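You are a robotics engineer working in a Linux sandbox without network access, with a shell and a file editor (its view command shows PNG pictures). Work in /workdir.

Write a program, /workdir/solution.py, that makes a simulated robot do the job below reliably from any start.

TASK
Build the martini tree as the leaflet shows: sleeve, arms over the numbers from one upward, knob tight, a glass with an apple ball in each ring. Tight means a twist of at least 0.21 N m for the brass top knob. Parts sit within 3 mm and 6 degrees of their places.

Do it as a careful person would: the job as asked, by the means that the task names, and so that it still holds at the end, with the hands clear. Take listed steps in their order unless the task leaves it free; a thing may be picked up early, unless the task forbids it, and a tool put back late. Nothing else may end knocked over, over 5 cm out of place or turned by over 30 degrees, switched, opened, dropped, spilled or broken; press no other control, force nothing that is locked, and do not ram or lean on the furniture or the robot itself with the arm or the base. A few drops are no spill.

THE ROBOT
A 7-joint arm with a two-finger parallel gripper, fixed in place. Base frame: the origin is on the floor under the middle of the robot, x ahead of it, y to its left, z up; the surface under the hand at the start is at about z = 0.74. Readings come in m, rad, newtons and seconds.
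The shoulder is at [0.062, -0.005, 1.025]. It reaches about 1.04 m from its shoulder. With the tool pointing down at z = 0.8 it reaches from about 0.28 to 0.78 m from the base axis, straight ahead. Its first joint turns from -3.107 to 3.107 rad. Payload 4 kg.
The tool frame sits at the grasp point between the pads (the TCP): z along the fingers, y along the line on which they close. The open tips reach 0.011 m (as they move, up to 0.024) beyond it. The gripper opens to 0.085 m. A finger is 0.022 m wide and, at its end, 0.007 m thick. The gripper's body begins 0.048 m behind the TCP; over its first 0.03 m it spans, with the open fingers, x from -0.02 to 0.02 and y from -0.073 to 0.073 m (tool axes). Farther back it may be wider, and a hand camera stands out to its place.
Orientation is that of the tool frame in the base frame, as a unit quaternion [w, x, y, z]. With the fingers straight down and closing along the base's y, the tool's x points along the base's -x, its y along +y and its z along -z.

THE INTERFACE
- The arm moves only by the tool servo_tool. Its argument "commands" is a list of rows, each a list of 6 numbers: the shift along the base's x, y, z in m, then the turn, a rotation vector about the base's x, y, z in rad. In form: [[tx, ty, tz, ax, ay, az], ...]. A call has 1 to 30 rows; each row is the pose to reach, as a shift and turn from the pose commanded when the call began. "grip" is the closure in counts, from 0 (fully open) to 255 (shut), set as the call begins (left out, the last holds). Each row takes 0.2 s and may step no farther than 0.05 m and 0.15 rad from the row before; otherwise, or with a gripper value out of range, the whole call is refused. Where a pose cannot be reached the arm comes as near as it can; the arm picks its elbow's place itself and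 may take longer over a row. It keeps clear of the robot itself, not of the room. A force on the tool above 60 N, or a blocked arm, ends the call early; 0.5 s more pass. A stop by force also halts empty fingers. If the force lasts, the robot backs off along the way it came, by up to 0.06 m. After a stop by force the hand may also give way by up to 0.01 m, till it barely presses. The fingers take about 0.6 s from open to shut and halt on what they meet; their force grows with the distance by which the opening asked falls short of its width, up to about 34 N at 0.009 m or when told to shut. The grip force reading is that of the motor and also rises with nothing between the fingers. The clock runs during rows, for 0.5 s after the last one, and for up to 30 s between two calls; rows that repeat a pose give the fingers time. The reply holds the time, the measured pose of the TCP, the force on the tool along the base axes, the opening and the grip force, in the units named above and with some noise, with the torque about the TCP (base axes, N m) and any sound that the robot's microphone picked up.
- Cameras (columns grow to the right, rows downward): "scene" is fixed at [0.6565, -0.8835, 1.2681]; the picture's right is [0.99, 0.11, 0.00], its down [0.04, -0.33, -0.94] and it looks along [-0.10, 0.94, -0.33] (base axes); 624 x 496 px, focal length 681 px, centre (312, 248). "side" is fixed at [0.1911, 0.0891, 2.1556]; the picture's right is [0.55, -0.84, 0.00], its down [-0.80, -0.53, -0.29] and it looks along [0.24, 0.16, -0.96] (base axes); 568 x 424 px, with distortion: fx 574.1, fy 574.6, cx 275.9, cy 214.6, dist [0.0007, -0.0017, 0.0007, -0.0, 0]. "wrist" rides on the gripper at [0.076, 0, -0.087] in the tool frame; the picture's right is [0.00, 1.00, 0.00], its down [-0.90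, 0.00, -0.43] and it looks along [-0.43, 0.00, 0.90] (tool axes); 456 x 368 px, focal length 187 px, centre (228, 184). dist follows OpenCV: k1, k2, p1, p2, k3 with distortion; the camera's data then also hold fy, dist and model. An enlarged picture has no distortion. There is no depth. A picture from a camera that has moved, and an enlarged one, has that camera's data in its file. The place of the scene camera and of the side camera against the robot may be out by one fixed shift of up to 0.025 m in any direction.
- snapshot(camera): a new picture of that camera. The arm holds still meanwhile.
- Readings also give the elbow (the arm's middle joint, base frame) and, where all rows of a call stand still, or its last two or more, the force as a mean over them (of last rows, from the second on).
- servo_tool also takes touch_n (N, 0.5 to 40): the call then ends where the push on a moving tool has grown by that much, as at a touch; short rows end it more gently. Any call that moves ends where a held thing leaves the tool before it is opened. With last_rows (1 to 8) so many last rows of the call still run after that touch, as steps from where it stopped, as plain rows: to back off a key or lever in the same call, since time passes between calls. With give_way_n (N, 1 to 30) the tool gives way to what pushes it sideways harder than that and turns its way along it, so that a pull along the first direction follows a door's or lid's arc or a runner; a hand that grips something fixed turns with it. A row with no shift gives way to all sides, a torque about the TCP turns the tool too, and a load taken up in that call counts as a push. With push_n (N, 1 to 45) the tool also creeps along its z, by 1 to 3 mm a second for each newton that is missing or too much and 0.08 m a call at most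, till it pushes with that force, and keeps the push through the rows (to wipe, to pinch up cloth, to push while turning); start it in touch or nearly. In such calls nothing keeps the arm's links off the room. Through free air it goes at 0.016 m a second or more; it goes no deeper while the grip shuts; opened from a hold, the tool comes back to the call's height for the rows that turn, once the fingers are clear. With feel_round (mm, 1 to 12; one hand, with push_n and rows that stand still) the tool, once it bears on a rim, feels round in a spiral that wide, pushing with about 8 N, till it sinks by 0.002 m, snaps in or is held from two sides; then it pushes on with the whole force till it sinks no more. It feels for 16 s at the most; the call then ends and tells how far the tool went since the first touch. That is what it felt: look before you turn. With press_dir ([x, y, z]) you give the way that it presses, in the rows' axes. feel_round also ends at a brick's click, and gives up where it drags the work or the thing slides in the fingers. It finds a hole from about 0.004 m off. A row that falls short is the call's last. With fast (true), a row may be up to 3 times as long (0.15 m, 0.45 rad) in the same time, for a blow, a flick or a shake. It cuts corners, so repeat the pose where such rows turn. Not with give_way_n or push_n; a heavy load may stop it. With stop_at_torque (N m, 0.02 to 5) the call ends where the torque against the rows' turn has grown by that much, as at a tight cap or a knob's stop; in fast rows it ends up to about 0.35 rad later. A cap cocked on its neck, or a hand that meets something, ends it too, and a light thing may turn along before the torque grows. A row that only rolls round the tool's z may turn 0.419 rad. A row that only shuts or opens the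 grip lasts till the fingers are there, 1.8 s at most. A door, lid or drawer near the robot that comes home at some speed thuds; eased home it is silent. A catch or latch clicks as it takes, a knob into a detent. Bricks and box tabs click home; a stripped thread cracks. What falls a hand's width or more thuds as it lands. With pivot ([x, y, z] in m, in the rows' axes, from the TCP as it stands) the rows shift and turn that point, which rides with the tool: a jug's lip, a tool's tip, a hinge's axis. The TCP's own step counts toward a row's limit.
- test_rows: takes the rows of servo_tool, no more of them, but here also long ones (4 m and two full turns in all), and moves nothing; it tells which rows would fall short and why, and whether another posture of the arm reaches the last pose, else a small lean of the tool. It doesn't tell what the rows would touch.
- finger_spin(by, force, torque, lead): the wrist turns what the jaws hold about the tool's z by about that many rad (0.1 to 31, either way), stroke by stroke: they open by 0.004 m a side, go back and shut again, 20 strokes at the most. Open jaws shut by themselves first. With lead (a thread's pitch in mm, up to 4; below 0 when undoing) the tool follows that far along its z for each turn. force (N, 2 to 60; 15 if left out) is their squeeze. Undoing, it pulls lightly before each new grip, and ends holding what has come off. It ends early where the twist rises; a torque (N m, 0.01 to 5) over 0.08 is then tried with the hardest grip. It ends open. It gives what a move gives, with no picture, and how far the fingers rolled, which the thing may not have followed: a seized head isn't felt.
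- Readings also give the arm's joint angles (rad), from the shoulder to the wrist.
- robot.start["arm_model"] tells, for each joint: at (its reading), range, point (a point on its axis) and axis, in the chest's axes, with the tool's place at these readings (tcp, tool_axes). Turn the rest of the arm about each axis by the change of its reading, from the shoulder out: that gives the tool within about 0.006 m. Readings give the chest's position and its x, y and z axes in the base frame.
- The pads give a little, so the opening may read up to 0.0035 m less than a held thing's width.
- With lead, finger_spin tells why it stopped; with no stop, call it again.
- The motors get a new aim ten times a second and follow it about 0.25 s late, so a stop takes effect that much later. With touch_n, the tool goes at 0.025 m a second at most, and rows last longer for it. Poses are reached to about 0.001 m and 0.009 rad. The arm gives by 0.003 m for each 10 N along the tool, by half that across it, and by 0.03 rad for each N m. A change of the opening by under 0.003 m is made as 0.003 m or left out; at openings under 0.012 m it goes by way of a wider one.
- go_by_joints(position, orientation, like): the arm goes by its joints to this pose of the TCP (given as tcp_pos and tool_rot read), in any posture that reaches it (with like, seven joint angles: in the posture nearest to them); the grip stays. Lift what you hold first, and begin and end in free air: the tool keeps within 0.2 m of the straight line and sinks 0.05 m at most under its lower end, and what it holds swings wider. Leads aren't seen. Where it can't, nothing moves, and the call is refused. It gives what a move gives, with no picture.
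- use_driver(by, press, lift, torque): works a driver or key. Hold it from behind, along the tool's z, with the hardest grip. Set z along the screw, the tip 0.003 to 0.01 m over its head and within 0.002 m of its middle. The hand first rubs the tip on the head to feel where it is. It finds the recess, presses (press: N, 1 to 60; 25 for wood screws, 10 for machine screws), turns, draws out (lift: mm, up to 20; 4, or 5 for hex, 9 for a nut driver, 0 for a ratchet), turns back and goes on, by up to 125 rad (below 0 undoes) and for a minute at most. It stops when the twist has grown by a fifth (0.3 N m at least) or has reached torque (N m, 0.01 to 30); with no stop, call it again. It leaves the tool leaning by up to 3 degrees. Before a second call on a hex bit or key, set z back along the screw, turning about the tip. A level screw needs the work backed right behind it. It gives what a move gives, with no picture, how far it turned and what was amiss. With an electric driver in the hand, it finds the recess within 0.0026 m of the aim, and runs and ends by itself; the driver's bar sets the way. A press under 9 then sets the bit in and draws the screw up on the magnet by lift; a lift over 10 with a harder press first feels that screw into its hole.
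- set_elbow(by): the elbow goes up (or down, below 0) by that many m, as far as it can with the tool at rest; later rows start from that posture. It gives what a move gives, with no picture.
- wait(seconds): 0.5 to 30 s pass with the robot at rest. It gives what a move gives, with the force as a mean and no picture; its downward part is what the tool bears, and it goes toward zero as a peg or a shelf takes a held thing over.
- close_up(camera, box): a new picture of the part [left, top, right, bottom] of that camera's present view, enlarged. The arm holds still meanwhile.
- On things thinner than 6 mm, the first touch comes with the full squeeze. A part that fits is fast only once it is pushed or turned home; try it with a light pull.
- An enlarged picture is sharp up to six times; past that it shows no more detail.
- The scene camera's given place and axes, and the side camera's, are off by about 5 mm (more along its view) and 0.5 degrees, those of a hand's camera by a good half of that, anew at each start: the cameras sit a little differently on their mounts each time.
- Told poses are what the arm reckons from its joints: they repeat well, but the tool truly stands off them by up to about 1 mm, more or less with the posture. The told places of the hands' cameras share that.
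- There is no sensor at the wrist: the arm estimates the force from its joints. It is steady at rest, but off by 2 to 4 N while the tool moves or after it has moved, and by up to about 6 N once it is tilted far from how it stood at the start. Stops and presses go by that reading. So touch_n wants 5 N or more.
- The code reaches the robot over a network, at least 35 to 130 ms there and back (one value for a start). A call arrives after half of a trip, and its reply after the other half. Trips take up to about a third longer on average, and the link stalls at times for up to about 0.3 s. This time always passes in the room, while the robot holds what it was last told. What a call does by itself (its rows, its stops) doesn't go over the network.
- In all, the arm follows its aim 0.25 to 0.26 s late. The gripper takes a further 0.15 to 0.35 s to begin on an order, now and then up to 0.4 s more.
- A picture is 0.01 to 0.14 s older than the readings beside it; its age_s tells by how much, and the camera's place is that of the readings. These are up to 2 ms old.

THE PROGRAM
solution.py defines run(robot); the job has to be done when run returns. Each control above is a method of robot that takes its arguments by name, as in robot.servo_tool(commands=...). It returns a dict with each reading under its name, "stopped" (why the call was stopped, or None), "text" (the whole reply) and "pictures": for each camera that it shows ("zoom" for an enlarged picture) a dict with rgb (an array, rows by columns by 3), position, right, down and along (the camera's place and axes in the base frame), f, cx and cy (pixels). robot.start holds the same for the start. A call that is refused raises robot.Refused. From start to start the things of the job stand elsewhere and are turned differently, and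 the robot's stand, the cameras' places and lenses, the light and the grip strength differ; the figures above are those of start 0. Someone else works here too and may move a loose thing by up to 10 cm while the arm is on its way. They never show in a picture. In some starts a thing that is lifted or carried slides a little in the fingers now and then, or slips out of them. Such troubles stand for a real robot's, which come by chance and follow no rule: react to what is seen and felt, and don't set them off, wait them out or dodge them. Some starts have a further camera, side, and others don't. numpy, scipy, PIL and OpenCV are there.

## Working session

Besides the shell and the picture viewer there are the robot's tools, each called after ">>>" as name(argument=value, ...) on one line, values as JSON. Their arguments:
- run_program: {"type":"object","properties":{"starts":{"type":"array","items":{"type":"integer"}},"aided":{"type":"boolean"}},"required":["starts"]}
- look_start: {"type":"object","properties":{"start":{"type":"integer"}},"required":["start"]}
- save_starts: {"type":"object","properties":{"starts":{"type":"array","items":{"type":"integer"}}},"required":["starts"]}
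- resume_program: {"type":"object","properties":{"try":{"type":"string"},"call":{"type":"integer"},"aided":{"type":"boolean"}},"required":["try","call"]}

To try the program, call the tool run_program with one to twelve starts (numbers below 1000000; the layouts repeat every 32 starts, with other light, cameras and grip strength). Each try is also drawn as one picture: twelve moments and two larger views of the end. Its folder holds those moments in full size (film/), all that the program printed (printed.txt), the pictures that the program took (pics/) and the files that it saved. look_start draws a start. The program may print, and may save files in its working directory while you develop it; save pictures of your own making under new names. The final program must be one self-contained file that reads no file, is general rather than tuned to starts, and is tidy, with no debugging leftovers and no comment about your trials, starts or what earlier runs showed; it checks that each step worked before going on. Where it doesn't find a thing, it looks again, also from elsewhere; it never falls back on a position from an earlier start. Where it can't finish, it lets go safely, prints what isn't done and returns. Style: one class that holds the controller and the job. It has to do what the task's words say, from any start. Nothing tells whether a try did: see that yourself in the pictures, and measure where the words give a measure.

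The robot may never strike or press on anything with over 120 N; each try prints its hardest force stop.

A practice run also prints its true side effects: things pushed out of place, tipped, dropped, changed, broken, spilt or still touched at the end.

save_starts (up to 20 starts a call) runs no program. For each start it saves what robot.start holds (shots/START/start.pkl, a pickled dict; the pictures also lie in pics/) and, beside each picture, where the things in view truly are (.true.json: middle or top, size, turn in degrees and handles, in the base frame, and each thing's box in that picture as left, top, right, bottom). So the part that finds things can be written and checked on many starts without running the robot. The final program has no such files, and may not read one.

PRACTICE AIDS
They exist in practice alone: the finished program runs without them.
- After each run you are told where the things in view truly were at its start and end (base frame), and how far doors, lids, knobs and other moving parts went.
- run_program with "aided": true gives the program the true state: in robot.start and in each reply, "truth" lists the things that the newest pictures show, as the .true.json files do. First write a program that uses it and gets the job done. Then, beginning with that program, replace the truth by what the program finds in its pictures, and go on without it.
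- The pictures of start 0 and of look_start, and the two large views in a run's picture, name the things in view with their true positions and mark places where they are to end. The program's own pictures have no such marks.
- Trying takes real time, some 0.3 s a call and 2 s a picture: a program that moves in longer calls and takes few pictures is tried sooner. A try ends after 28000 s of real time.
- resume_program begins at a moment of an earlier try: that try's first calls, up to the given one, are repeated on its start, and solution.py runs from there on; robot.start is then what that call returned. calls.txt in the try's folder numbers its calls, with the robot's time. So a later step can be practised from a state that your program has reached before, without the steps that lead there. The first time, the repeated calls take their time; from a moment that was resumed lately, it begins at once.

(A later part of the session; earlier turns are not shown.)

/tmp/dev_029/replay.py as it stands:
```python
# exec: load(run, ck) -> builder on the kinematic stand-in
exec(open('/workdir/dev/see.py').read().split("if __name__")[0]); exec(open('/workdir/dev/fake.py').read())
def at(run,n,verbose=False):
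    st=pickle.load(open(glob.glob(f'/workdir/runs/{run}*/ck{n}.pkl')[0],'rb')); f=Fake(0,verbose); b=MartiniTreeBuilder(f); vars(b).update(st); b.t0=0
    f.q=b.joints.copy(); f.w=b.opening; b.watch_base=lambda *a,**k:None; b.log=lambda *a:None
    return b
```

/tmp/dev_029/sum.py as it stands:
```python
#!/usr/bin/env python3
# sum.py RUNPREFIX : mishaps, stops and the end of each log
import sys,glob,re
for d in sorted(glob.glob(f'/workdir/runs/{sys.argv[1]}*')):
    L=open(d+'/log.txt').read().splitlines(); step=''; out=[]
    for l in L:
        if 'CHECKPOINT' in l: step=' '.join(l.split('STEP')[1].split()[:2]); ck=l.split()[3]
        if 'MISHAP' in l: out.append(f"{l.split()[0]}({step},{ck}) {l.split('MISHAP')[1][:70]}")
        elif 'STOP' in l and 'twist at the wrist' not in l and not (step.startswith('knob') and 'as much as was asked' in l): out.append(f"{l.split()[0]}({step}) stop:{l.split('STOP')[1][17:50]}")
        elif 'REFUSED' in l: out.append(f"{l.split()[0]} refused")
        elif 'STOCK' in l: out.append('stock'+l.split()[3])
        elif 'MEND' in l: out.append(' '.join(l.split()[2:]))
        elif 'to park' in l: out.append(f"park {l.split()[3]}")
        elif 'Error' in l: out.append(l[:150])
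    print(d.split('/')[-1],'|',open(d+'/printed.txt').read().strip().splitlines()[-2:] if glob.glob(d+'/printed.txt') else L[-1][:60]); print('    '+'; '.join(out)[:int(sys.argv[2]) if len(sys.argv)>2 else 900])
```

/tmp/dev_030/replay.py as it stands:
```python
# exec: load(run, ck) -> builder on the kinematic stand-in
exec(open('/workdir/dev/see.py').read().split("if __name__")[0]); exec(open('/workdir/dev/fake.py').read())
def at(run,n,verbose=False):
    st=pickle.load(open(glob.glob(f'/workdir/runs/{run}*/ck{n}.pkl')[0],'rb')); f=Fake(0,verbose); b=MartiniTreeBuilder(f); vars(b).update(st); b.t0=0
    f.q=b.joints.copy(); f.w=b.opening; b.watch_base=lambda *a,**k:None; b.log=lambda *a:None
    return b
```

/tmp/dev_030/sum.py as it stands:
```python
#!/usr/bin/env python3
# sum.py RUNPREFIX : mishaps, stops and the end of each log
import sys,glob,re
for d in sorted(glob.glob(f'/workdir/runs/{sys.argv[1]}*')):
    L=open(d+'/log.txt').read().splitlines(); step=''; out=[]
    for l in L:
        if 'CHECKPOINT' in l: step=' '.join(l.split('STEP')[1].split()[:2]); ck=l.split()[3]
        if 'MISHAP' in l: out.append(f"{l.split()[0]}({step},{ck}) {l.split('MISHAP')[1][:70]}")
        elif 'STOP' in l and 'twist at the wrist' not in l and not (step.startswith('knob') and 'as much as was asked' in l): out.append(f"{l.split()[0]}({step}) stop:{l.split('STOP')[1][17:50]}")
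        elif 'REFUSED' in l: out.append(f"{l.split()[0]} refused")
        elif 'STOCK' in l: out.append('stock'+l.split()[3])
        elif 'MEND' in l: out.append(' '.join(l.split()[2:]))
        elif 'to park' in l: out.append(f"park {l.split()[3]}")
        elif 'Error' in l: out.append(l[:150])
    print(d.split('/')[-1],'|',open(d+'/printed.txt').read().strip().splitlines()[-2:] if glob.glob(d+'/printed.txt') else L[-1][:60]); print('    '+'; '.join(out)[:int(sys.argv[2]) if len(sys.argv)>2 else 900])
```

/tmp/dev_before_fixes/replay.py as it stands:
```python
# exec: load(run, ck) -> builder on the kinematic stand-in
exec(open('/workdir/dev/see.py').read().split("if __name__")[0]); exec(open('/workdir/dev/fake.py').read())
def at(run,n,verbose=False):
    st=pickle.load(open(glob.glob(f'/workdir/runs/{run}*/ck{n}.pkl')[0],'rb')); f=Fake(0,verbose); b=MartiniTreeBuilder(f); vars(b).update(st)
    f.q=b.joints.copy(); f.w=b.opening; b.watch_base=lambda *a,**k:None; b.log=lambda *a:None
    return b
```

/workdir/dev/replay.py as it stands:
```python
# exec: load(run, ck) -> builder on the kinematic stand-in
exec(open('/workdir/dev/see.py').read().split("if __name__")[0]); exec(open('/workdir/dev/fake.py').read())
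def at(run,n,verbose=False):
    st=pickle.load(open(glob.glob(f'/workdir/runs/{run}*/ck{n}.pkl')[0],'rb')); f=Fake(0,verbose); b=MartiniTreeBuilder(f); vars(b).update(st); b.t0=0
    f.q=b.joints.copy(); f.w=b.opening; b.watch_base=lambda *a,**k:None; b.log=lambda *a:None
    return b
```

>>> run_program(starts=[10,16,4,11,18,22,1,2])

```text
start 10: the program ran to its end; ended at 203 s after 176 calls; force stops 0; side effects: none; picture: runs/032_start10/film.png
truly, at the start (base frame, m): martini tree base middle [0.533, 0.361, 0.858], turned 33.0 degrees; long brass sleeve middle [0.372, 0.513, 0.783], turned 73.0 degrees; brass tree arm middle [0.132, 0.463, 0.762], turned 131.0 degrees; tasting glass middle [0.705, 0.235, 0.79], turned -54.0 degrees; apple ball middle [0.642, -0.007, 0.751], turned 84.0 degrees; brass tree arm middle [0.179, 0.503, 0.762], turned 131.0 degrees; tasting glass middle [0.636, 0.185, 0.79], turned -54.0 degrees; apple ball middle [0.516, 0.048, 0.759], turned 48.0 degrees; brass tree arm middle [0.226, 0.543, 0.762], turned 131.0 degrees; tasting glass middle [0.567, 0.135, 0.79], turned -54.0 degrees; apple ball middle [0.625, 0.1, 0.759], turned -36.0 degrees; brass tree arm middle [0.273, 0.584, 0.762], turned 131.0 degrees; tasting glass middle [0.793, 0.279, 0.782], turned -22.0 degrees; apple ball middle [0.651, 0.065, 0.759], turned 97.0 degrees; brass tree arm middle [0.32, 0.624, 0.762], turned 131.0 degrees; tasting glass middle [0.689, 0.113, 0.79], turned -54.0 degrees
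truly, at the end (base frame, m): martini tree base middle [0.533, 0.361, 0.858], turned 33.0 degrees; long brass sleeve middle [0.372, 0.513, 0.783], turned 73.0 degrees; brass tree arm middle [0.132, 0.463, 0.762], turned 131.0 degrees; tasting glass middle [0.705, 0.235, 0.79], turned -54.0 degrees; apple ball middle [0.642, -0.007, 0.751], turned 84.0 degrees; brass tree arm middle [0.179, 0.503, 0.762], turned 131.0 degrees; tasting glass middle [0.636, 0.185, 0.79], turned -54.0 degrees; apple ball middle [0.516, 0.048, 0.759], turned 48.0 degrees; brass tree arm middle [0.226, 0.543, 0.762], turned 131.0 degrees; tasting glass middle [0.567, 0.135, 0.79], turned -54.0 degrees; apple ball middle [0.625, 0.1, 0.759], turned -36.0 degrees; brass tree arm middle [0.273, 0.584, 0.762], turned 131.0 degrees; tasting glass middle [0.793, 0.279, 0.782], turned -22.0 degrees; apple ball middle [0.651, 0.065, 0.759], turned 97.0 degrees; brass tree arm middle [0.32, 0.624, 0.762], turned 131.0 degrees; tasting glass middle [0.689, 0.113, 0.79], turned -54.0 degrees
real 354 cpu 77 calls 175

start 16: the program ran to its end; ended at 152 s after 106 calls; force stops 0; side effects: none; picture: runs/032_start16/film.png
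truly, at the start (base frame, m): martini tree base middle [0.488, -0.044, 0.858], turned -132.0 degrees; long brass sleeve middle [0.592, 0.097, 0.783], turned 149.0 degrees; brass tree arm middle [0.305, 0.156, 0.762], turned 90.0 degrees; tasting glass middle [0.577, -0.336, 0.79], turned -7.0 degrees; apple ball middle [0.308, -0.249, 0.751], turned 64.0 degrees; brass tree arm middle [0.393, 0.213, 0.762], turned 90.0 degrees; tasting glass middle [0.499, -0.29, 0.79], turned -91.0 degrees; apple ball middle [0.395, -0.419, 0.759], turned 148.0 degrees; brass tree arm middle [0.455, 0.213, 0.762], turned 90.0 degrees; tasting glass middle [0.414, -0.288, 0.79], turned -91.0 degrees; apple ball middle [0.429, -0.345, 0.759], turned 136.0 degrees; brass tree arm middle [0.517, 0.213, 0.762], turned 90.0 degrees; tasting glass middle [0.679, -0.419, 0.782], turned -157.0 degrees; apple ball middle [0.3, -0.409, 0.751], turned -14.0 degrees; brass tree arm middle [0.649, 0.226, 0.759], turned 1.0 degrees; tasting glass middle [0.497, -0.38, 0.79], turned -91.0 degrees
truly, at the end (base frame, m): martini tree base middle [0.488, -0.044, 0.858], turned -132.0 degrees; long brass sleeve middle [0.592, 0.097, 0.783], turned 149.0 degrees; brass tree arm middle [0.305, 0.156, 0.762], turned 90.0 degrees; tasting glass middle [0.577, -0.336, 0.79], turned -7.0 degrees; apple ball middle [0.308, -0.249, 0.751], turned 64.0 degrees; brass tree arm middle [0.393, 0.213, 0.762], turned 90.0 degrees; tasting glass middle [0.499, -0.29, 0.79], turned -91.0 degrees; apple ball middle [0.395, -0.419, 0.759], turned 148.0 degrees; brass tree arm middle [0.455, 0.213, 0.762], turned 90.0 degrees; tasting glass middle [0.414, -0.288, 0.79], turned -91.0 degrees; apple ball middle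 [0.429, -0.345, 0.759], turned 136.0 degrees; brass tree arm middle [0.517, 0.213, 0.762], turned 90.0 degrees; tasting glass middle [0.679, -0.419, 0.782], turned -157.0 degrees; apple ball middle [0.3, -0.409, 0.751], turned -14.0 degrees; brass tree arm middle [0.649, 0.226, 0.759], turned 1.0 degrees; tasting glass middle [0.497, -0.38, 0.79], turned -91.0 degrees
real 304 cpu 63 calls 105

start 4: the program ran to its end; ended at 148 s after 105 calls; force stops 0; side effects: none; picture: runs/032_start4/film.png
truly, at the start (base frame, m): martini tree base middle [0.495, -0.014, 0.858], turned 132.0 degrees; long brass sleeve middle [0.443, 0.156, 0.783], turned 135.0 degrees; brass tree arm middle [0.297, 0.23, 0.762], turned -119.0 degrees; tasting glass middle [0.668, -0.334, 0.782], turned -169.0 degrees; apple ball middle [0.323, -0.169, 0.751], turned -21.0 degrees; brass tree arm middle [0.393, 0.263, 0.762], turned 90.0 degrees; tasting glass middle [0.502, -0.158, 0.763], turned 177.0 degrees; apple ball middle [0.328, -0.366, 0.759], turned -149.0 degrees; brass tree arm middle [0.455, 0.263, 0.762], turned 90.0 degrees; tasting glass middle [0.4, -0.24, 0.79], turned -90.0 degrees; apple ball middle [0.273, -0.302, 0.751], turned -82.0 degrees; brass tree arm middle [0.517, 0.263, 0.762], turned 90.0 degrees; tasting glass middle [0.57, -0.33, 0.79], turned -90.0 degrees; apple ball middle [0.377, -0.305, 0.759], turned -90.0 degrees; brass tree arm middle [0.629, 0.284, 0.76], turned 123.0 degrees; tasting glass middle [0.485, -0.33, 0.79], turned -90.0 degrees
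truly, at the end (base frame, m): martini tree base middle [0.495, -0.014, 0.858], turned 132.0 degrees; long brass sleeve middle [0.443, 0.156, 0.783], turned 135.0 degrees; brass tree arm middle [0.297, 0.23, 0.762], turned -119.0 degrees; tasting glass middle [0.668, -0.334, 0.782], turned -169.0 degrees; apple ball middle [0.323, -0.169, 0.751], turned -21.0 degrees; brass tree arm middle [0.393, 0.263, 0.762], turned 90.0 degrees; tasting glass middle [0.502, -0.158, 0.763], turned 177.0 degrees; apple ball middle [0.328, -0.366, 0.759], turned -149.0 degrees; brass tree arm middle [0.455, 0.263, 0.762], turned 90.0 degrees; tasting glass middle [0.4, -0.24, 0.79], turned -90.0 degrees; apple ball middle [0.273, -0.302, 0.751], turned -82.0 degrees; brass tree arm middle [0.517, 0.263, 0.762], turned 90.0 degrees; tasting glass middle [0.57, -0.33, 0.79], turned -90.0 degrees; apple ball middle [0.377, -0.305, 0.759], turned -90.0 degrees; brass tree arm middle [0.629, 0.284, 0.76], turned 123.0 degrees; tasting glass middle [0.485, -0.33, 0.79], turned -90.0 degrees
real 316 cpu 71 calls 104

start 11: the program ran to its end; ended at 161 s after 111 calls; force stops 0; side effects: none; picture: runs/032_start11/film.png
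truly, at the start (base frame, m): martini tree base middle [0.57, 0.343, 0.858], turned -11.0 degrees; long brass sleeve middle [0.447, 0.496, 0.783], turned -45.0 degrees; brass tree arm middle [0.244, 0.439, 0.762], turned 135.0 degrees; tasting glass middle [0.763, 0.238, 0.79], turned 150.0 degrees; apple ball middle [0.64, 0.051, 0.759], turned -131.0 degrees; brass tree arm middle [0.288, 0.483, 0.762], turned 135.0 degrees; tasting glass middle [0.654, 0.197, 0.79], turned -46.0 degrees; apple ball middle [0.604, 0.072, 0.759], turned 19.0 degrees; brass tree arm middle [0.332, 0.527, 0.762], turned 135.0 degrees; tasting glass middle [0.593, 0.137, 0.79], turned -46.0 degrees; apple ball middle [0.598, 0.038, 0.759], turned 38.0 degrees; brass tree arm middle [0.376, 0.57, 0.762], turned 135.0 degrees; tasting glass middle [0.839, 0.141, 0.782], turned -18.0 degrees; apple ball middle [0.704, 0.021, 0.751], turned -43.0 degrees; brass tree arm middle [0.446, 0.682, 0.759], turned 66.0 degrees; tasting glass middle [0.717, 0.132, 0.79], turned -46.0 degrees
truly, at the end (base frame, m): martini tree base middle [0.57, 0.343, 0.858], turned -11.0 degrees; long brass sleeve middle [0.447, 0.496, 0.783], turned -45.0 degrees; brass tree arm middle [0.244, 0.439, 0.762], turned 135.0 degrees; tasting glass middle [0.763, 0.238, 0.79], turned 150.0 degrees; apple ball middle [0.64, 0.051, 0.759], turned -131.0 degrees; brass tree arm middle [0.288, 0.483, 0.762], turned 135.0 degrees; tasting glass middle [0.654, 0.197, 0.79], turned -46.0 degrees; apple ball middle [0.604, 0.072, 0.759], turned 19.0 degrees; brass tree arm middle [0.332, 0.527, 0.762], turned 135.0 degrees; tasting glass middle [0.593, 0.137, 0.79], turned -46.0 degrees; apple ball middle [0.598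, 0.038, 0.759], turned 38.0 degrees; brass tree arm middle [0.376, 0.57, 0.762], turned 135.0 degrees; tasting glass middle [0.839, 0.141, 0.782], turned -18.0 degrees; apple ball middle [0.704, 0.021, 0.751], turned -43.0 degrees; brass tree arm middle [0.446, 0.682, 0.759], turned 66.0 degrees; tasting glass middle [0.717, 0.132, 0.79], turned -46.0 degrees
real 296 cpu 58 calls 110

start 18: the program ran to its end; ended at 152 s after 110 calls; force stops 0; side effects: none; picture: runs/032_start18/film.png
truly, at the start (base frame, m): martini tree base middle [0.453, 0.334, 0.858], turned 66.0 degrees; long brass sleeve middle [0.433, 0.556, 0.754], turned -86.0 degrees; brass tree arm middle [0.113, 0.427, 0.762], turned 134.0 degrees; tasting glass middle [0.669, 0.238, 0.79], turned -49.0 degrees; apple ball middle [0.524, 0.008, 0.759], turned 120.0 degrees; brass tree arm middle [0.158, 0.469, 0.762], turned 134.0 degrees; tasting glass middle [0.605, 0.183, 0.79], turned -49.0 degrees; apple ball middle [0.552, 0.045, 0.759], turned 159.0 degrees; brass tree arm middle [0.203, 0.512, 0.762], turned 134.0 degrees; tasting glass middle [0.541, 0.127, 0.79], turned -49.0 degrees; apple ball middle [0.601, -0.048, 0.751], turned -136.0 degrees; brass tree arm middle [0.248, 0.555, 0.762], turned 134.0 degrees; tasting glass middle [0.819, 0.113, 0.763], turned -144.0 degrees; apple ball middle [0.609, 0.096, 0.759], turned 111.0 degrees; brass tree arm middle [0.333, 0.639, 0.76], turned -152.0 degrees; tasting glass middle [0.664, 0.115, 0.79], turned -49.0 degrees
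truly, at the end (base frame, m): martini tree base middle [0.453, 0.334, 0.858], turned 66.0 degrees; long brass sleeve middle [0.433, 0.556, 0.754], turned -86.0 degrees; brass tree arm middle [0.113, 0.427, 0.762], turned 134.0 degrees; tasting glass middle [0.669, 0.238, 0.79], turned -49.0 degrees; apple ball middle [0.524, 0.008, 0.759], turned 120.0 degrees; brass tree arm middle [0.158, 0.469, 0.762], turned 134.0 degrees; tasting glass middle [0.605, 0.183, 0.79], turned -49.0 degrees; apple ball middle [0.552, 0.045, 0.759], turned 159.0 degrees; brass tree arm middle [0.203, 0.512, 0.762], turned 134.0 degrees; tasting glass middle [0.541, 0.127, 0.79], turned -49.0 degrees; apple ball middle [0.601, -0.048, 0.751], turned -136.0 degrees; brass tree arm middle [0.248, 0.555, 0.762], turned 134.0 degrees; tasting glass middle [0.819, 0.113, 0.763], turned -144.0 degrees; apple ball middle [0.609, 0.096, 0.759], turned 111.0 degrees; brass tree arm middle [0.333, 0.639, 0.76], turned -152.0 degrees; tasting glass middle [0.664, 0.115, 0.79], turned -49.0 degrees
real 309 cpu 66 calls 109

start 22: the program ran to its end; ended at 163 s after 113 calls; force stops 0; side effects: none; picture: runs/032_start22/film.png
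truly, at the start (base frame, m): martini tree base middle [0.354, 0.446, 0.858], turned 0.0 degrees; long brass sleeve middle [0.296, 0.639, 0.783], turned -115.0 degrees; brass tree arm middle [-0.042, 0.622, 0.762], turned 146.0 degrees; tasting glass middle [0.568, 0.408, 0.79], turned 45.0 degrees; apple ball middle [0.431, 0.141, 0.759], turned 30.0 degrees; brass tree arm middle [0.08, 0.602, 0.762], turned 132.0 degrees; tasting glass middle [0.473, 0.383, 0.763], turned -142.0 degrees; apple ball middle [0.542, 0.2, 0.759], turned -141.0 degrees; brass tree arm middle [0.125, 0.644, 0.762], turned 132.0 degrees; tasting glass middle [0.463, 0.233, 0.79], turned -39.0 degrees; apple ball middle [0.499, 0.14, 0.759], turned 95.0 degrees; brass tree arm middle [0.171, 0.686, 0.762], turned 132.0 degrees; tasting glass middle [0.743, 0.346, 0.782], turned -41.0 degrees; apple ball middle [0.52, 0.102, 0.759], turned -88.0 degrees; brass tree arm middle [0.244, 0.759, 0.762], turned 19.0 degrees; tasting glass middle [0.586, 0.243, 0.79], turned -39.0 degrees
truly, at the end (base frame, m): martini tree base middle [0.354, 0.446, 0.858], turned 0.0 degrees; long brass sleeve middle [0.296, 0.639, 0.783], turned -115.0 degrees; brass tree arm middle [-0.042, 0.622, 0.762], turned 146.0 degrees; tasting glass middle [0.568, 0.408, 0.79], turned 45.0 degrees; apple ball middle [0.431, 0.141, 0.759], turned 30.0 degrees; brass tree arm middle [0.08, 0.602, 0.762], turned 132.0 degrees; tasting glass middle [0.473, 0.383, 0.763], turned -142.0 degrees; apple ball middle [0.542, 0.2, 0.759], turned -141.0 degrees; brass tree arm middle [0.125, 0.644, 0.762], turned 132.0 degrees; tasting glass middle [0.463, 0.233, 0.79], turned -39.0 degrees; apple ball middle [0.499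, 0.14, 0.759], turned 95.0 degrees; brass tree arm middle [0.171, 0.686, 0.762], turned 132.0 degrees; tasting glass middle [0.743, 0.346, 0.782], turned -41.0 degrees; apple ball middle [0.52, 0.102, 0.759], turned -88.0 degrees; brass tree arm middle [0.244, 0.759, 0.762], turned 19.0 degrees; tasting glass middle [0.586, 0.243, 0.79], turned -39.0 degrees
real 303 cpu 63 calls 112

start 1: the program ran to its end; ended at 174 s after 114 calls; force stops 0; side effects: none; picture: runs/032_start1/film.png
truly, at the start (base frame, m): martini tree base middle [0.476, -0.147, 0.858], turned 37.0 degrees; long brass sleeve middle [0.43, 0.059, 0.783], turned 36.0 degrees; brass tree arm middle [0.331, 0.174, 0.762], turned 82.0 degrees; tasting glass middle [0.565, -0.335, 0.79], turned -85.0 degrees; apple ball middle [0.297, -0.286, 0.751], turned -137.0 degrees; brass tree arm middle [0.392, 0.165, 0.762], turned 82.0 degrees; tasting glass middle [0.48, -0.341, 0.79], turned -85.0 degrees; apple ball middle [0.34, -0.476, 0.759], turned 135.0 degrees; brass tree arm middle [0.453, 0.156, 0.762], turned 82.0 degrees; tasting glass middle [0.395, -0.348, 0.79], turned -85.0 degrees; apple ball middle [0.478, -0.509, 0.751], turned 66.0 degrees; brass tree arm middle [0.515, 0.147, 0.762], turned 82.0 degrees; tasting glass middle [0.67, -0.431, 0.782], turned 17.0 degrees; apple ball middle [0.31, -0.418, 0.759], turned 102.0 degrees; brass tree arm middle [0.642, 0.171, 0.759], turned 127.0 degrees; tasting glass middle [0.487, -0.431, 0.79], turned -85.0 degrees
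truly, at the end (base frame, m): martini tree base middle [0.476, -0.147, 0.858], turned 37.0 degrees; long brass sleeve middle [0.43, 0.059, 0.783], turned 36.0 degrees; brass tree arm middle [0.331, 0.174, 0.762], turned 82.0 degrees; tasting glass middle [0.565, -0.335, 0.79], turned -85.0 degrees; apple ball middle [0.297, -0.286, 0.751], turned -137.0 degrees; brass tree arm middle [0.392, 0.165, 0.762], turned 82.0 degrees; tasting glass middle [0.48, -0.341, 0.79], turned -85.0 degrees; apple ball middle [0.34, -0.476, 0.759], turned 135.0 degrees; brass tree arm middle [0.453, 0.156, 0.762], turned 82.0 degrees; tasting glass middle [0.395, -0.348, 0.79], turned -85.0 degrees; apple ball middle [0.478, -0.509, 0.751], turned 66.0 degrees; brass tree arm middle [0.515, 0.147, 0.762], turned 82.0 degrees; tasting glass middle [0.67, -0.431, 0.782], turned 17.0 degrees; apple ball middle [0.31, -0.418, 0.759], turned 102.0 degrees; brass tree arm middle [0.642, 0.171, 0.759], turned 127.0 degrees; tasting glass middle [0.487, -0.431, 0.79], turned -85.0 degrees
real 299 cpu 58 calls 113

start 2: the program ran to its end; ended at 143 s after 109 calls; force stops 0; side effects: none; picture: runs/032_start2/film.png
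truly, at the start (base frame, m): martini tree base middle [0.487, 0.268, 0.858], turned 48.0 degrees; long brass sleeve middle [0.465, 0.462, 0.783], turned 161.0 degrees; brass tree arm middle [0.105, 0.399, 0.762], turned 155.0 degrees; tasting glass middle [0.838, 0.214, 0.782], turned 42.0 degrees; apple ball middle [0.641, -0.009, 0.759], turned 167.0 degrees; brass tree arm middle [0.234, 0.393, 0.762], turned 135.0 degrees; tasting glass middle [0.649, 0.089, 0.79], turned -45.0 degrees; apple ball middle [0.545, -0.029, 0.759], turned 45.0 degrees; brass tree arm middle [0.277, 0.437, 0.762], turned 135.0 degrees; tasting glass middle [0.589, 0.029, 0.79], turned -45.0 degrees; apple ball middle [0.659, -0.089, 0.759], turned 119.0 degrees; brass tree arm middle [0.321, 0.481, 0.762], turned 135.0 degrees; tasting glass middle [0.891, 0.048, 0.763], turned 60.0 degrees; apple ball middle [0.592, -0.043, 0.759], turned 122.0 degrees; brass tree arm middle [0.399, 0.624, 0.754], turned 118.0 degrees; tasting glass middle [0.635, 0.201, 0.763], turned 49.0 degrees
truly, at the end (base frame, m): martini tree base middle [0.487, 0.268, 0.858], turned 48.0 degrees; long brass sleeve middle [0.465, 0.462, 0.783], turned 161.0 degrees; brass tree arm middle [0.105, 0.399, 0.762], turned 155.0 degrees; tasting glass middle [0.838, 0.214, 0.782], turned 42.0 degrees; apple ball middle [0.641, -0.009, 0.759], turned 167.0 degrees; brass tree arm middle [0.234, 0.393, 0.762], turned 135.0 degrees; tasting glass middle [0.649, 0.089, 0.79], turned -45.0 degrees; apple ball middle [0.545, -0.029, 0.759], turned 45.0 degrees; brass tree arm middle [0.277, 0.437, 0.762], turned 135.0 degrees; tasting glass middle [0.589, 0.029, 0.79], turned -45.0 degrees; apple ball middle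 [0.659, -0.089, 0.759], turned 119.0 degrees; brass tree arm middle [0.321, 0.481, 0.762], turned 135.0 degrees; tasting glass middle [0.891, 0.048, 0.763], turned 60.0 degrees; apple ball middle [0.592, -0.043, 0.759], turned 122.0 degrees; brass tree arm middle [0.399, 0.624, 0.754], turned 118.0 degrees; tasting glass middle [0.635, 0.201, 0.763], turned 49.0 degrees
real 291 cpu 60 calls 108
```

```bash
cd /workdir && ls runs | tail -30 && wc -l dev/p[0-9]_*.py
```

```text
029_start4
029_start7
029_start8
030_start11
030_start13
030_start15
030_start16
030_start18
030_start19
030_start22
030_start4
030_start7
031_start1
031_start11
031_start13
031_start18
031_start2
031_start23
031_start26
031_start28
031_start29
031_start31
032_start1
032_start10
032_start11
032_start16
032_start18
032_start2
032_start22
032_start4
   413 dev/p1_head.py
   434 dev/p2_see.py
    68 dev/p3_grip.py
   205 dev/p4_move.py
   225 dev/p5_look.py
   166 dev/p6_plan.py
   351 dev/p7_job.py
  1862 total
```

```bash
cd /workdir && export OMP_NUM_THREADS=1 && python dev/sum.py 032 1500; cat dev/t_map.py; cat dev/t_l.py; cat dev/make.py
```

```text
# t_map.py RUN... : top view (ortho colours) with fixtures, table outline, loose things of the first survey
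exec(open('/workdir/dev/replay.py').read())
import re
ims=[]
for run in sys.argv[1:]:
    d=f'/workdir/runs/{run}/'; L=open(d+'log.txt').read().splitlines()
    n=next(int(l.split()[0]) for l in L if ' STOCK ' in l); ck=min(c for l in L for m in [re.search(r'CHECKPOINT ck(\d+)',l)] if m for c in [int(m.group(1))] if c>=n)
    b=at(run,ck); views=[seen(run,os.path.basename(f)[:-4]) for f in sorted(glob.glob(d+f'surv{n}_*.pkl'))]
    c=b.base.pose[:3,3]; st=0.0032; P=grid(c,0.72,st); im=np.nan_to_num(colours(views,P)).clip(0,255).astype(np.uint8)[...,::-1].copy()
    px=lambda p:((p[...,:2]-P[0,0,:2])/st).astype(int)
    for u in px(b.fixtures[b.fixtures[:,2]<TABLE+0.2][::3]): cv2.circle(im,tuple(u),0,(0,0,255),-1)
    for t in b.loose: cv2.circle(im,tuple(px(middle(t))),4,(255,0,0),1)
    im=im[::-1].copy(); cv2.putText(im,run,(4,16),0,0.5,(0,255,0),1); ims.append(im)
mont(ims,4)
exec(open('/workdir/dev/replay.py').read())
import re
def first(run):
    d=f'/workdir/runs/{run}/'; L=open(d+'log.txt').read().splitlines()
    n=next(int(l.split()[0]) for l in L if ' STOCK ' in l); ck=min(c for l in L for m in [re.search(r'CHECKPOINT ck(\d+)',l)] if m for c in [int(m.group(1))] if c>=n)
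    return at(run,ck),[seen(run,os.path.basename(f)[:-4]) for f in sorted(glob.glob(d+f'surv{n}_*.pkl'))]
RUNS=[os.path.basename(d) for p in ('029','030','031') for d in sorted(glob.glob(f'/workdir/runs/{p}_start*')) if os.path.exists(d+'/log.txt')]
if __name__=='__main__':
  for run in RUNS:
    b,views=first(run); t=time.process_time(); p=matched_points(views); p=p[(p[:,2]>TABLE+.02)&(p[:,2]<TABLE+.4)]
    cov=find_leaflets(views,np.random.default_rng(0)); s=''
    for c in cov:
        low=c[(c[:,2]<TABLE+0.005)]; m=c.mean(0); u=np.linalg.svd(c[:600]-c[:600].mean(0),full_matrices=False)[2][2]; side=unit(np.cross(u,UP))
        s+=f' | at{(m-b.base.pose[:3,3])[:2].round(2)} w{np.ptp(c@side):.2f} nz{abs(u[2]):.2f} top{c[:,2].max()-TABLE:.2f}'
    print(run,len(views),len(p),'had',int((b.fixtures[:,2]<TABLE+0.012).sum()),len(b.fixtures),s,f'{time.process_time()-t:.0f}s',flush=True)
#!/usr/bin/env python3
# make.py final | make.py [until=NAME] [resume=runs/X/ckN.pkl] [code=FILE]
import sys,glob,os
src=''.join(open(f).read() for f in sorted(glob.glob('/workdir/dev/p[0-9]_*.py')))
if sys.argv[1:]==['final']: src=''.join(l for l in src.splitlines(True) if not l.rstrip().endswith('# DEBUG'))
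else:
    cfg=dict(a.split('=',1) for a in sys.argv[1:])
    if 'resume' in cfg: cfg['resume']=os.path.abspath(os.path.join('/workdir',cfg['resume']))
    if 'code' in cfg: cfg['code']=open(cfg['code']).read()
    src+=open('/workdir/dev/dbg.py').read()+f'\nCONFIG = {cfg!r}\n'
compile(src,'solution.py','exec'); open('/workdir/solution.py','w').write(src)Traceback (most recent call last):
  File "/workdir/dev/sum.py", line 7, in <module>
    if 'CHECKPOINT' in l: step=' '.join(l.split('STEP')[1].split()[:2]); ck=l.split()[3]
                                        ~~~~~~~~~~~~~~~^^^
IndexError: list index out of range
```

```bash
cd /workdir && export OMP_NUM_THREADS=1 && for s in 10 16 4 11 18 22 1 2; do echo == $s; grep -v CHECKPOINT runs/032_start$s/log.txt | cut -c1-260 | tail -8; done; python dev/t_map.py 032_start10 032_start16 032_start4 032_start11 032_start18 032_start22 032_start1 032_start2
```

```text
== 10
 141  173.3   go_by_joints [0.13, 0.7, -0.0, 0.69, 0.04, 1.6, -0.65] off 0.04 -> p[ 683.1   69.2 1096.9] F[ 0.  -1.   1.3] T[ 8. -7.  1.] w85.1/0
 149  177.2 WATCH here 1.00 best 1.00 [0 0] 
 150  177.2   go_by_joints [0.26, 0.38, -0.0, 1.25, -0.16, 1.43, 1.33] off 0.02 -> p[ 526.7  170.8 1095.2] F[-0.1  0.2  1.5] T[  7. -23.   1.] w85.1/0
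 158  185.7 WATCH here 1.00 best 1.00 [0 0] 
 159  185.7   go_by_joints [0.92, 0.57, -0.0, 0.91, -0.09, 1.68, 2.22] off 0.01 -> p[ 362.5  443.3 1101.3] F[-0.1  0.1  0.8] T[ -1. -13.  -9.] w85.1/0
 167  191.1 WATCH here 0.92 best 0.92 [0 0] 
 168  191.1   go_by_joints [1.27, 0.6, -0.0, 0.86, -0.1, 1.6, 1.34] off 0.04 -> p[ 202.6  559.3 1099.3] F[-0.4  0.1  1.3] T[  2. -13.  -5.] w85.1/0
 175  196.7 STOCK 17 a0.93[179. 502. 756.]<0 a0.92[226. 542. 756.]<0 a0.92[131. 462. 756.]<0 a0.90[273. 583. 756.]<0 a0.85[320. 623. 756.]<0 s0.87[372. 512. 783.]<0 g0.82[636. 184. 798.]<0 g0.81[689. 112. 798.]<0 g0.80[567. 134. 798.]<0 g0.77[704. 234. 798.]<0
== 16
  83   90.4 WATCH here 0.99 best 0.99 [0 0] 
  84   90.4   go_by_joints [-0.61, 0.37, -0.0, 0.81, -0.45, 1.7, -2.57] off 0.02 -> p[ 556.  -181.2 1267.8] F[-0.7 -0.8 -0.5] T[ 11.  11. -12.] w85.2/0
  90   96.8 WATCH here 1.00 best 1.00 [0 0] 
  91   96.8   go_by_joints [-0.99, 0.31, -1.24, 1.06, 0.35, 1.49, 2.6] off 0.06 -> p[ 558.7  -75.1 1266.1] F[ 0.  -0.2  0. ] T[ 0. 14. -7.] w85.2/0
  97  114.4 WATCH here 0.99 best 0.99 [0 0] 
  98  114.4   go_by_joints [0.35, 0.29, 0.0, 0.91, 0.39, 1.62, 2.34] off 0.01 -> p[ 573.1   59.9 1269.6] F[-0.2 -0.1 -0.5] T[ 4. -1. -5.] w85.2/0
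 105  120.6 CALIBRATED [ 0.5  0.7 -1.2 -2.  -5.8 -2.4] fingers [-0.9 -0.3  1.7] base [489.8 -45.7 739.3]
 105  120.6 STOCK 17 a0.93[307. 155. 755.]<0 a0.92[395. 212. 755.]<0 a0.91[457. 212. 755.]<0 a0.91[519. 212. 755.]<0 a0.88[652. 225. 752.]<4 s0.90[594.  96. 782.]<0 g0.77[ 499. -382.  798.]<0 g0.77[ 416. -291.  797.]<0 g0.76[ 501. -293.  798.]<0 g0.71[ 579. -3
== 4
  82   82.3 WATCH here 1.00 best 1.00 [0 0] 
  83   82.3   go_by_joints [-0.47, 0.29, 0.0, 0.91, -0.39, 1.62, -2.24] off 0.05 -> p[ 561.7 -122.6 1270.2] F[-0.1 -1.9  1.1] T[10. 20.  1.] w85.2/0
  89   94.3 WATCH here 1.00 best 1.00 [0 0] 
  90   94.3   go_by_joints [-0.93, 0.31, -1.23, 1.06, 0.35, 1.49, 2.55] off 0.07 -> p[ 564.1  -44.3 1265.9] F[ 0.4 -1.5  1.4] T[50. 27. 14.] w85.2/0
  96  110.8 WATCH here 1.00 best 1.00 [0 0] 
  97  110.8   go_by_joints [0.41, 0.29, 0.0, 0.9, 0.39, 1.62, 2.3] off 0.02 -> p[ 570.3   91.6 1270.7] F[ 0.6 -3.3  1.5] T[48. 37. 16.] w85.2/0
 104  116.6 CALIBRATED [-1.8  0.6  3.3  4.6 -5.3 -1.5] fingers [ 1.  -0.8 -0.6] base [492.7 -15.3 739.9]
 104  116.6 STOCK 17 a0.84[295. 229. 756.]<0 a0.81[391. 262. 756.]<0 s0.82[441. 155. 783.]<0 g0.72[ 483. -330.  799.]<0 g0.70[ 398. -240.  799.]<1 g0.67[ 568. -330.  799.]<1 g0.59[ 501. -151.  763.]<83 g0.53[ 666. -335.  791.]<0 b0.77[ 405. -352.  760.]<1 b0.7
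== 11
  88  100.9 WATCH here 1.00 best 1.00 [0 0] 
  89  100.9   go_by_joints [0.08, 0.22, -0.0, 1.39, -0.66, 1.16, -2.37] off 0.04 -> p[ 563.2  215.5 1194.3] F[-1.7 -0.9  0.1] T[ 7.  0. -5.] w85.3/0
  95  106.8 WATCH here 1.00 best 1.00 [0 0] 
  96  106.8   go_by_joints [0.64, 0.51, 0.0, 0.58, -0.02, 1.59, -2.79] off 0.02 -> p[ 557.3  374.4 1258.6] F[-1.4 -1.9 -0.2] T[17. -6. 16.] w85.3/0
 102  111.6 WATCH here 0.99 best 0.99 [0 0] 
 103  111.6   go_by_joints [0.12, 0.35, -1.44, 1.53, 1.06, 1.34, 2.34] off 0.08 -> p[ 406.   398.3 1193. ] F[-0.5 -3.1 -0.9] T[18.  9. 15.] w85.3/0
 110  129.1 CALIBRATED [-0.5  0.7 -1.2  4.4 -0.8 -0.1] fingers [-1.5 -0.9  2.1] base [571.5 343.2 738.9]
 110  129.1 STOCK 17 a0.86[333. 526. 755.]<0 a0.85[289. 483. 755.]<0 a0.85[245. 439. 756.]<0 a0.82[377. 570. 755.]<0 s0.84[448. 496. 782.]<0 g0.81[594. 137. 798.]<1 g0.78[718. 132. 797.]<0 g0.75[655. 196. 797.]<0 g0.66[840. 141. 789.]<0 g0.65[764. 238. 797.]<0
== 18
  87   85.1 WATCH here 1.00 best 1.00 [0 0] 
  88   85.1   go_by_joints [0.11, 0.28, 0.0, 1.16, -0.6, 1.46, -2.56] off 0.05 -> p[ 531.7  227.1 1223.1] F[-1.3 -1.2  1.8] T[ -5.  -5. -20.] w85.3/0
  94   98.9 WATCH here 1.00 best 1.00 [0 0] 
  95   98.9   go_by_joints [-0.05, 0.51, -1.41, 0.93, 0.62, 1.59, 2.69] off 0.06 -> p[ 485.4  343.5 1258.6] F[-0.1 -1.1  0. ] T[ 17. -10.  -4.] w85.3/0
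 101  116.7 WATCH here 1.00 best 1.00 [0 0] 
 102  116.7   go_by_joints [0.26, 0.32, -1.45, 1.36, 0.93, 1.53, 2.42] off 0.09 -> p[ 334.1  409.1 1226. ] F[2.  0.1 0.5] T[ 2. 33. -4.] w85.3/0
 109  120.6 CALIBRATED [ 1.6  0.6 -6.2  3.5  0.1  0.6] fingers [0.7 0.8 0.6] base [451.7 332.4 739.5]
 109  120.6 STOCK 17 a0.89[112. 425. 755.]<0 a0.89[157. 468. 755.]<0 a0.88[202. 511. 755.]<0 a0.85[247. 553. 756.]<0 s0.82[432. 554. 754.]<90 g0.79[662. 113. 799.]<0 g0.78[539. 125. 798.]<0 g0.76[603. 181. 798.]<1 g0.70[668. 237. 798.]<0 g0.63[822. 106. 764.]<
== 22
  90  102.3 WATCH here 1.00 best 1.00 [0 0] 
  91  102.3   go_by_joints [0.64, 0.41, 0.0, 0.75, -0.32, 1.59, -2.75] off 0.05 -> p[ 458.2  415.  1262.8] F[ 1.6 -0.5  2.5] T[-24.  23.  21.] w85.1/0
  97  108.6 WATCH here 1.00 best 1.00 [0 0] 
  98  108.6   go_by_joints [0.79, 0.38, -0.47, 0.83, 0.31, 1.52, 2.58] off 0.04 -> p[ 373.7  481.5 1258.5] F[ 0.  -0.5  0.1] T[-2.  8. -1.] w85.1/0
 104  126.5 WATCH here 1.00 best 1.00 [0 0] 
 105  126.5   go_by_joints [0.74, 0.44, -1.14, 1.51, 1.14, 1.36, 2.0] off 0.06 -> p[ 275.9  518.4 1137.1] F[ 2.3 -0.1  0.4] T[-22.  60.  11.] w85.1/0
 112  131.5 CALIBRATED [ 2.8  0.   4.9  1.7  2.7 -0.1] fingers [-0.9 -0.6  1.8] base [354.9 446.6 739.5]
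 112  131.5 STOCK 17 a0.89[ 81. 603. 755.]<0 a0.88[126. 645. 755.]<0 a0.86[172. 686. 755.]<0 a0.84[-41. 623. 756.]<0 s0.87[297. 640. 782.]<0 g0.77[587. 244. 797.]<0 g0.75[464. 234. 797.]<0 g0.65[468. 389. 763.]<84 g0.64[569. 409. 797.]<0 g0.58[745. 347. 789.]<
== 1
  91  112.9 WATCH here 0.98 best 0.98 [0 0] 
  92  112.9   go_by_joints [-1.05, 0.12, -0.0, 1.52, -0.74, 1.34, -2.28] off 0.08 -> p[ 445.3 -260.1 1192.3] F[-0.4  0.   2. ] T[-11.  -2.  -6.] w85.2/0
  98  118.7 WATCH here 0.98 best 0.98 [0 0] 
  99  118.7   go_by_joints [0.25, 0.35, 1.1, 1.0, -0.6, 1.58, -2.51] off 0.05 -> p[ 559.2 -159.7 1260.1] F[ 0.6 -0.6  0.9] T[-5.  5. -3.] w85.2/0
 105  124.8 WATCH here 0.94 best 0.94 [0 0] 
 106  124.8   go_by_joints [0.06, 0.22, -0.0, 1.02, 0.27, 1.5, 2.59] off 0.01 -> p[ 570.1  -53.3 1265.9] F[ 0.8  1.5 -0.4] T[-34.   1.  -8.] w85.2/0
 113  142.3 CALIBRATED [ 1.9 -1.2  4.7 -2.8 -7.  -3.4] fingers [1.  0.3 0.2] base [ 474.9 -146.5  740.8]
 113  142.3 STOCK 17 a0.90[329. 175. 757.]<0 a0.87[391. 166. 757.]<0 a0.86[513. 148. 758.]<0 a0.82[640. 172. 754.]<7 a0.82[452. 157. 758.]<1 s0.88[428.  60. 784.]<0 g0.75[ 393. -347.  798.]<0 g0.74[ 478. -340.  798.]<1 g0.74[ 485. -430.  798.]<0 g0.71[ 563. -3
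== 2
  86   83.1 WATCH here 1.00 best 1.00 [0 0] 
  87   83.1   go_by_joints [-0.17, 0.21, 0.0, 1.4, -0.73, 1.36, -2.17] off 0.03 -> p[ 543.9  120.7 1195.7] F[ 0.7  2.3 -2.8] T[ 5.  7. 12.] w85.3/0
  93   89.0 WATCH here 1.00 best 1.00 [0 0] 
  94   89.0   go_by_joints [0.4, 0.31, 0.0, 0.9, -0.19, 1.51, -2.55] off 0.01 -> p[ 542.   265.3 1259.3] F[ 0.1  0.8 -3.9] T[ 25. -17.   7.] w85.3/0
 100   93.5 WATCH here 1.00 best 1.00 [0 0] 
 101   93.5   go_by_joints [0.23, 0.36, -1.05, 0.97, 0.67, 1.6, 2.59] off 0.03 -> p[ 469.6  343.1 1265.7] F[ 1.7  1.5 -2.5] T[-11.  11.   7.] w85.3/0
 108  111.2 CALIBRATED [-0.1 -0.1  2.2 -0.9 -3.7  1.9] fingers [1.3 0.7 1.2] base [485.6 267.2 738.9]
 108  111.2 STOCK 17 a0.89[232. 392. 755.]<0 a0.87[277. 436. 755.]<0 a0.85[398. 624. 746.]<0 a0.85[104. 398. 755.]<1 a0.83[320. 480. 754.]<0 s0.88[464. 461. 781.]<0 g0.73[648.  88. 797.]<0 g0.72[588.  28. 798.]<1 g0.61[896.  42. 764.]<83 g0.59[628. 205. 764.]<
```

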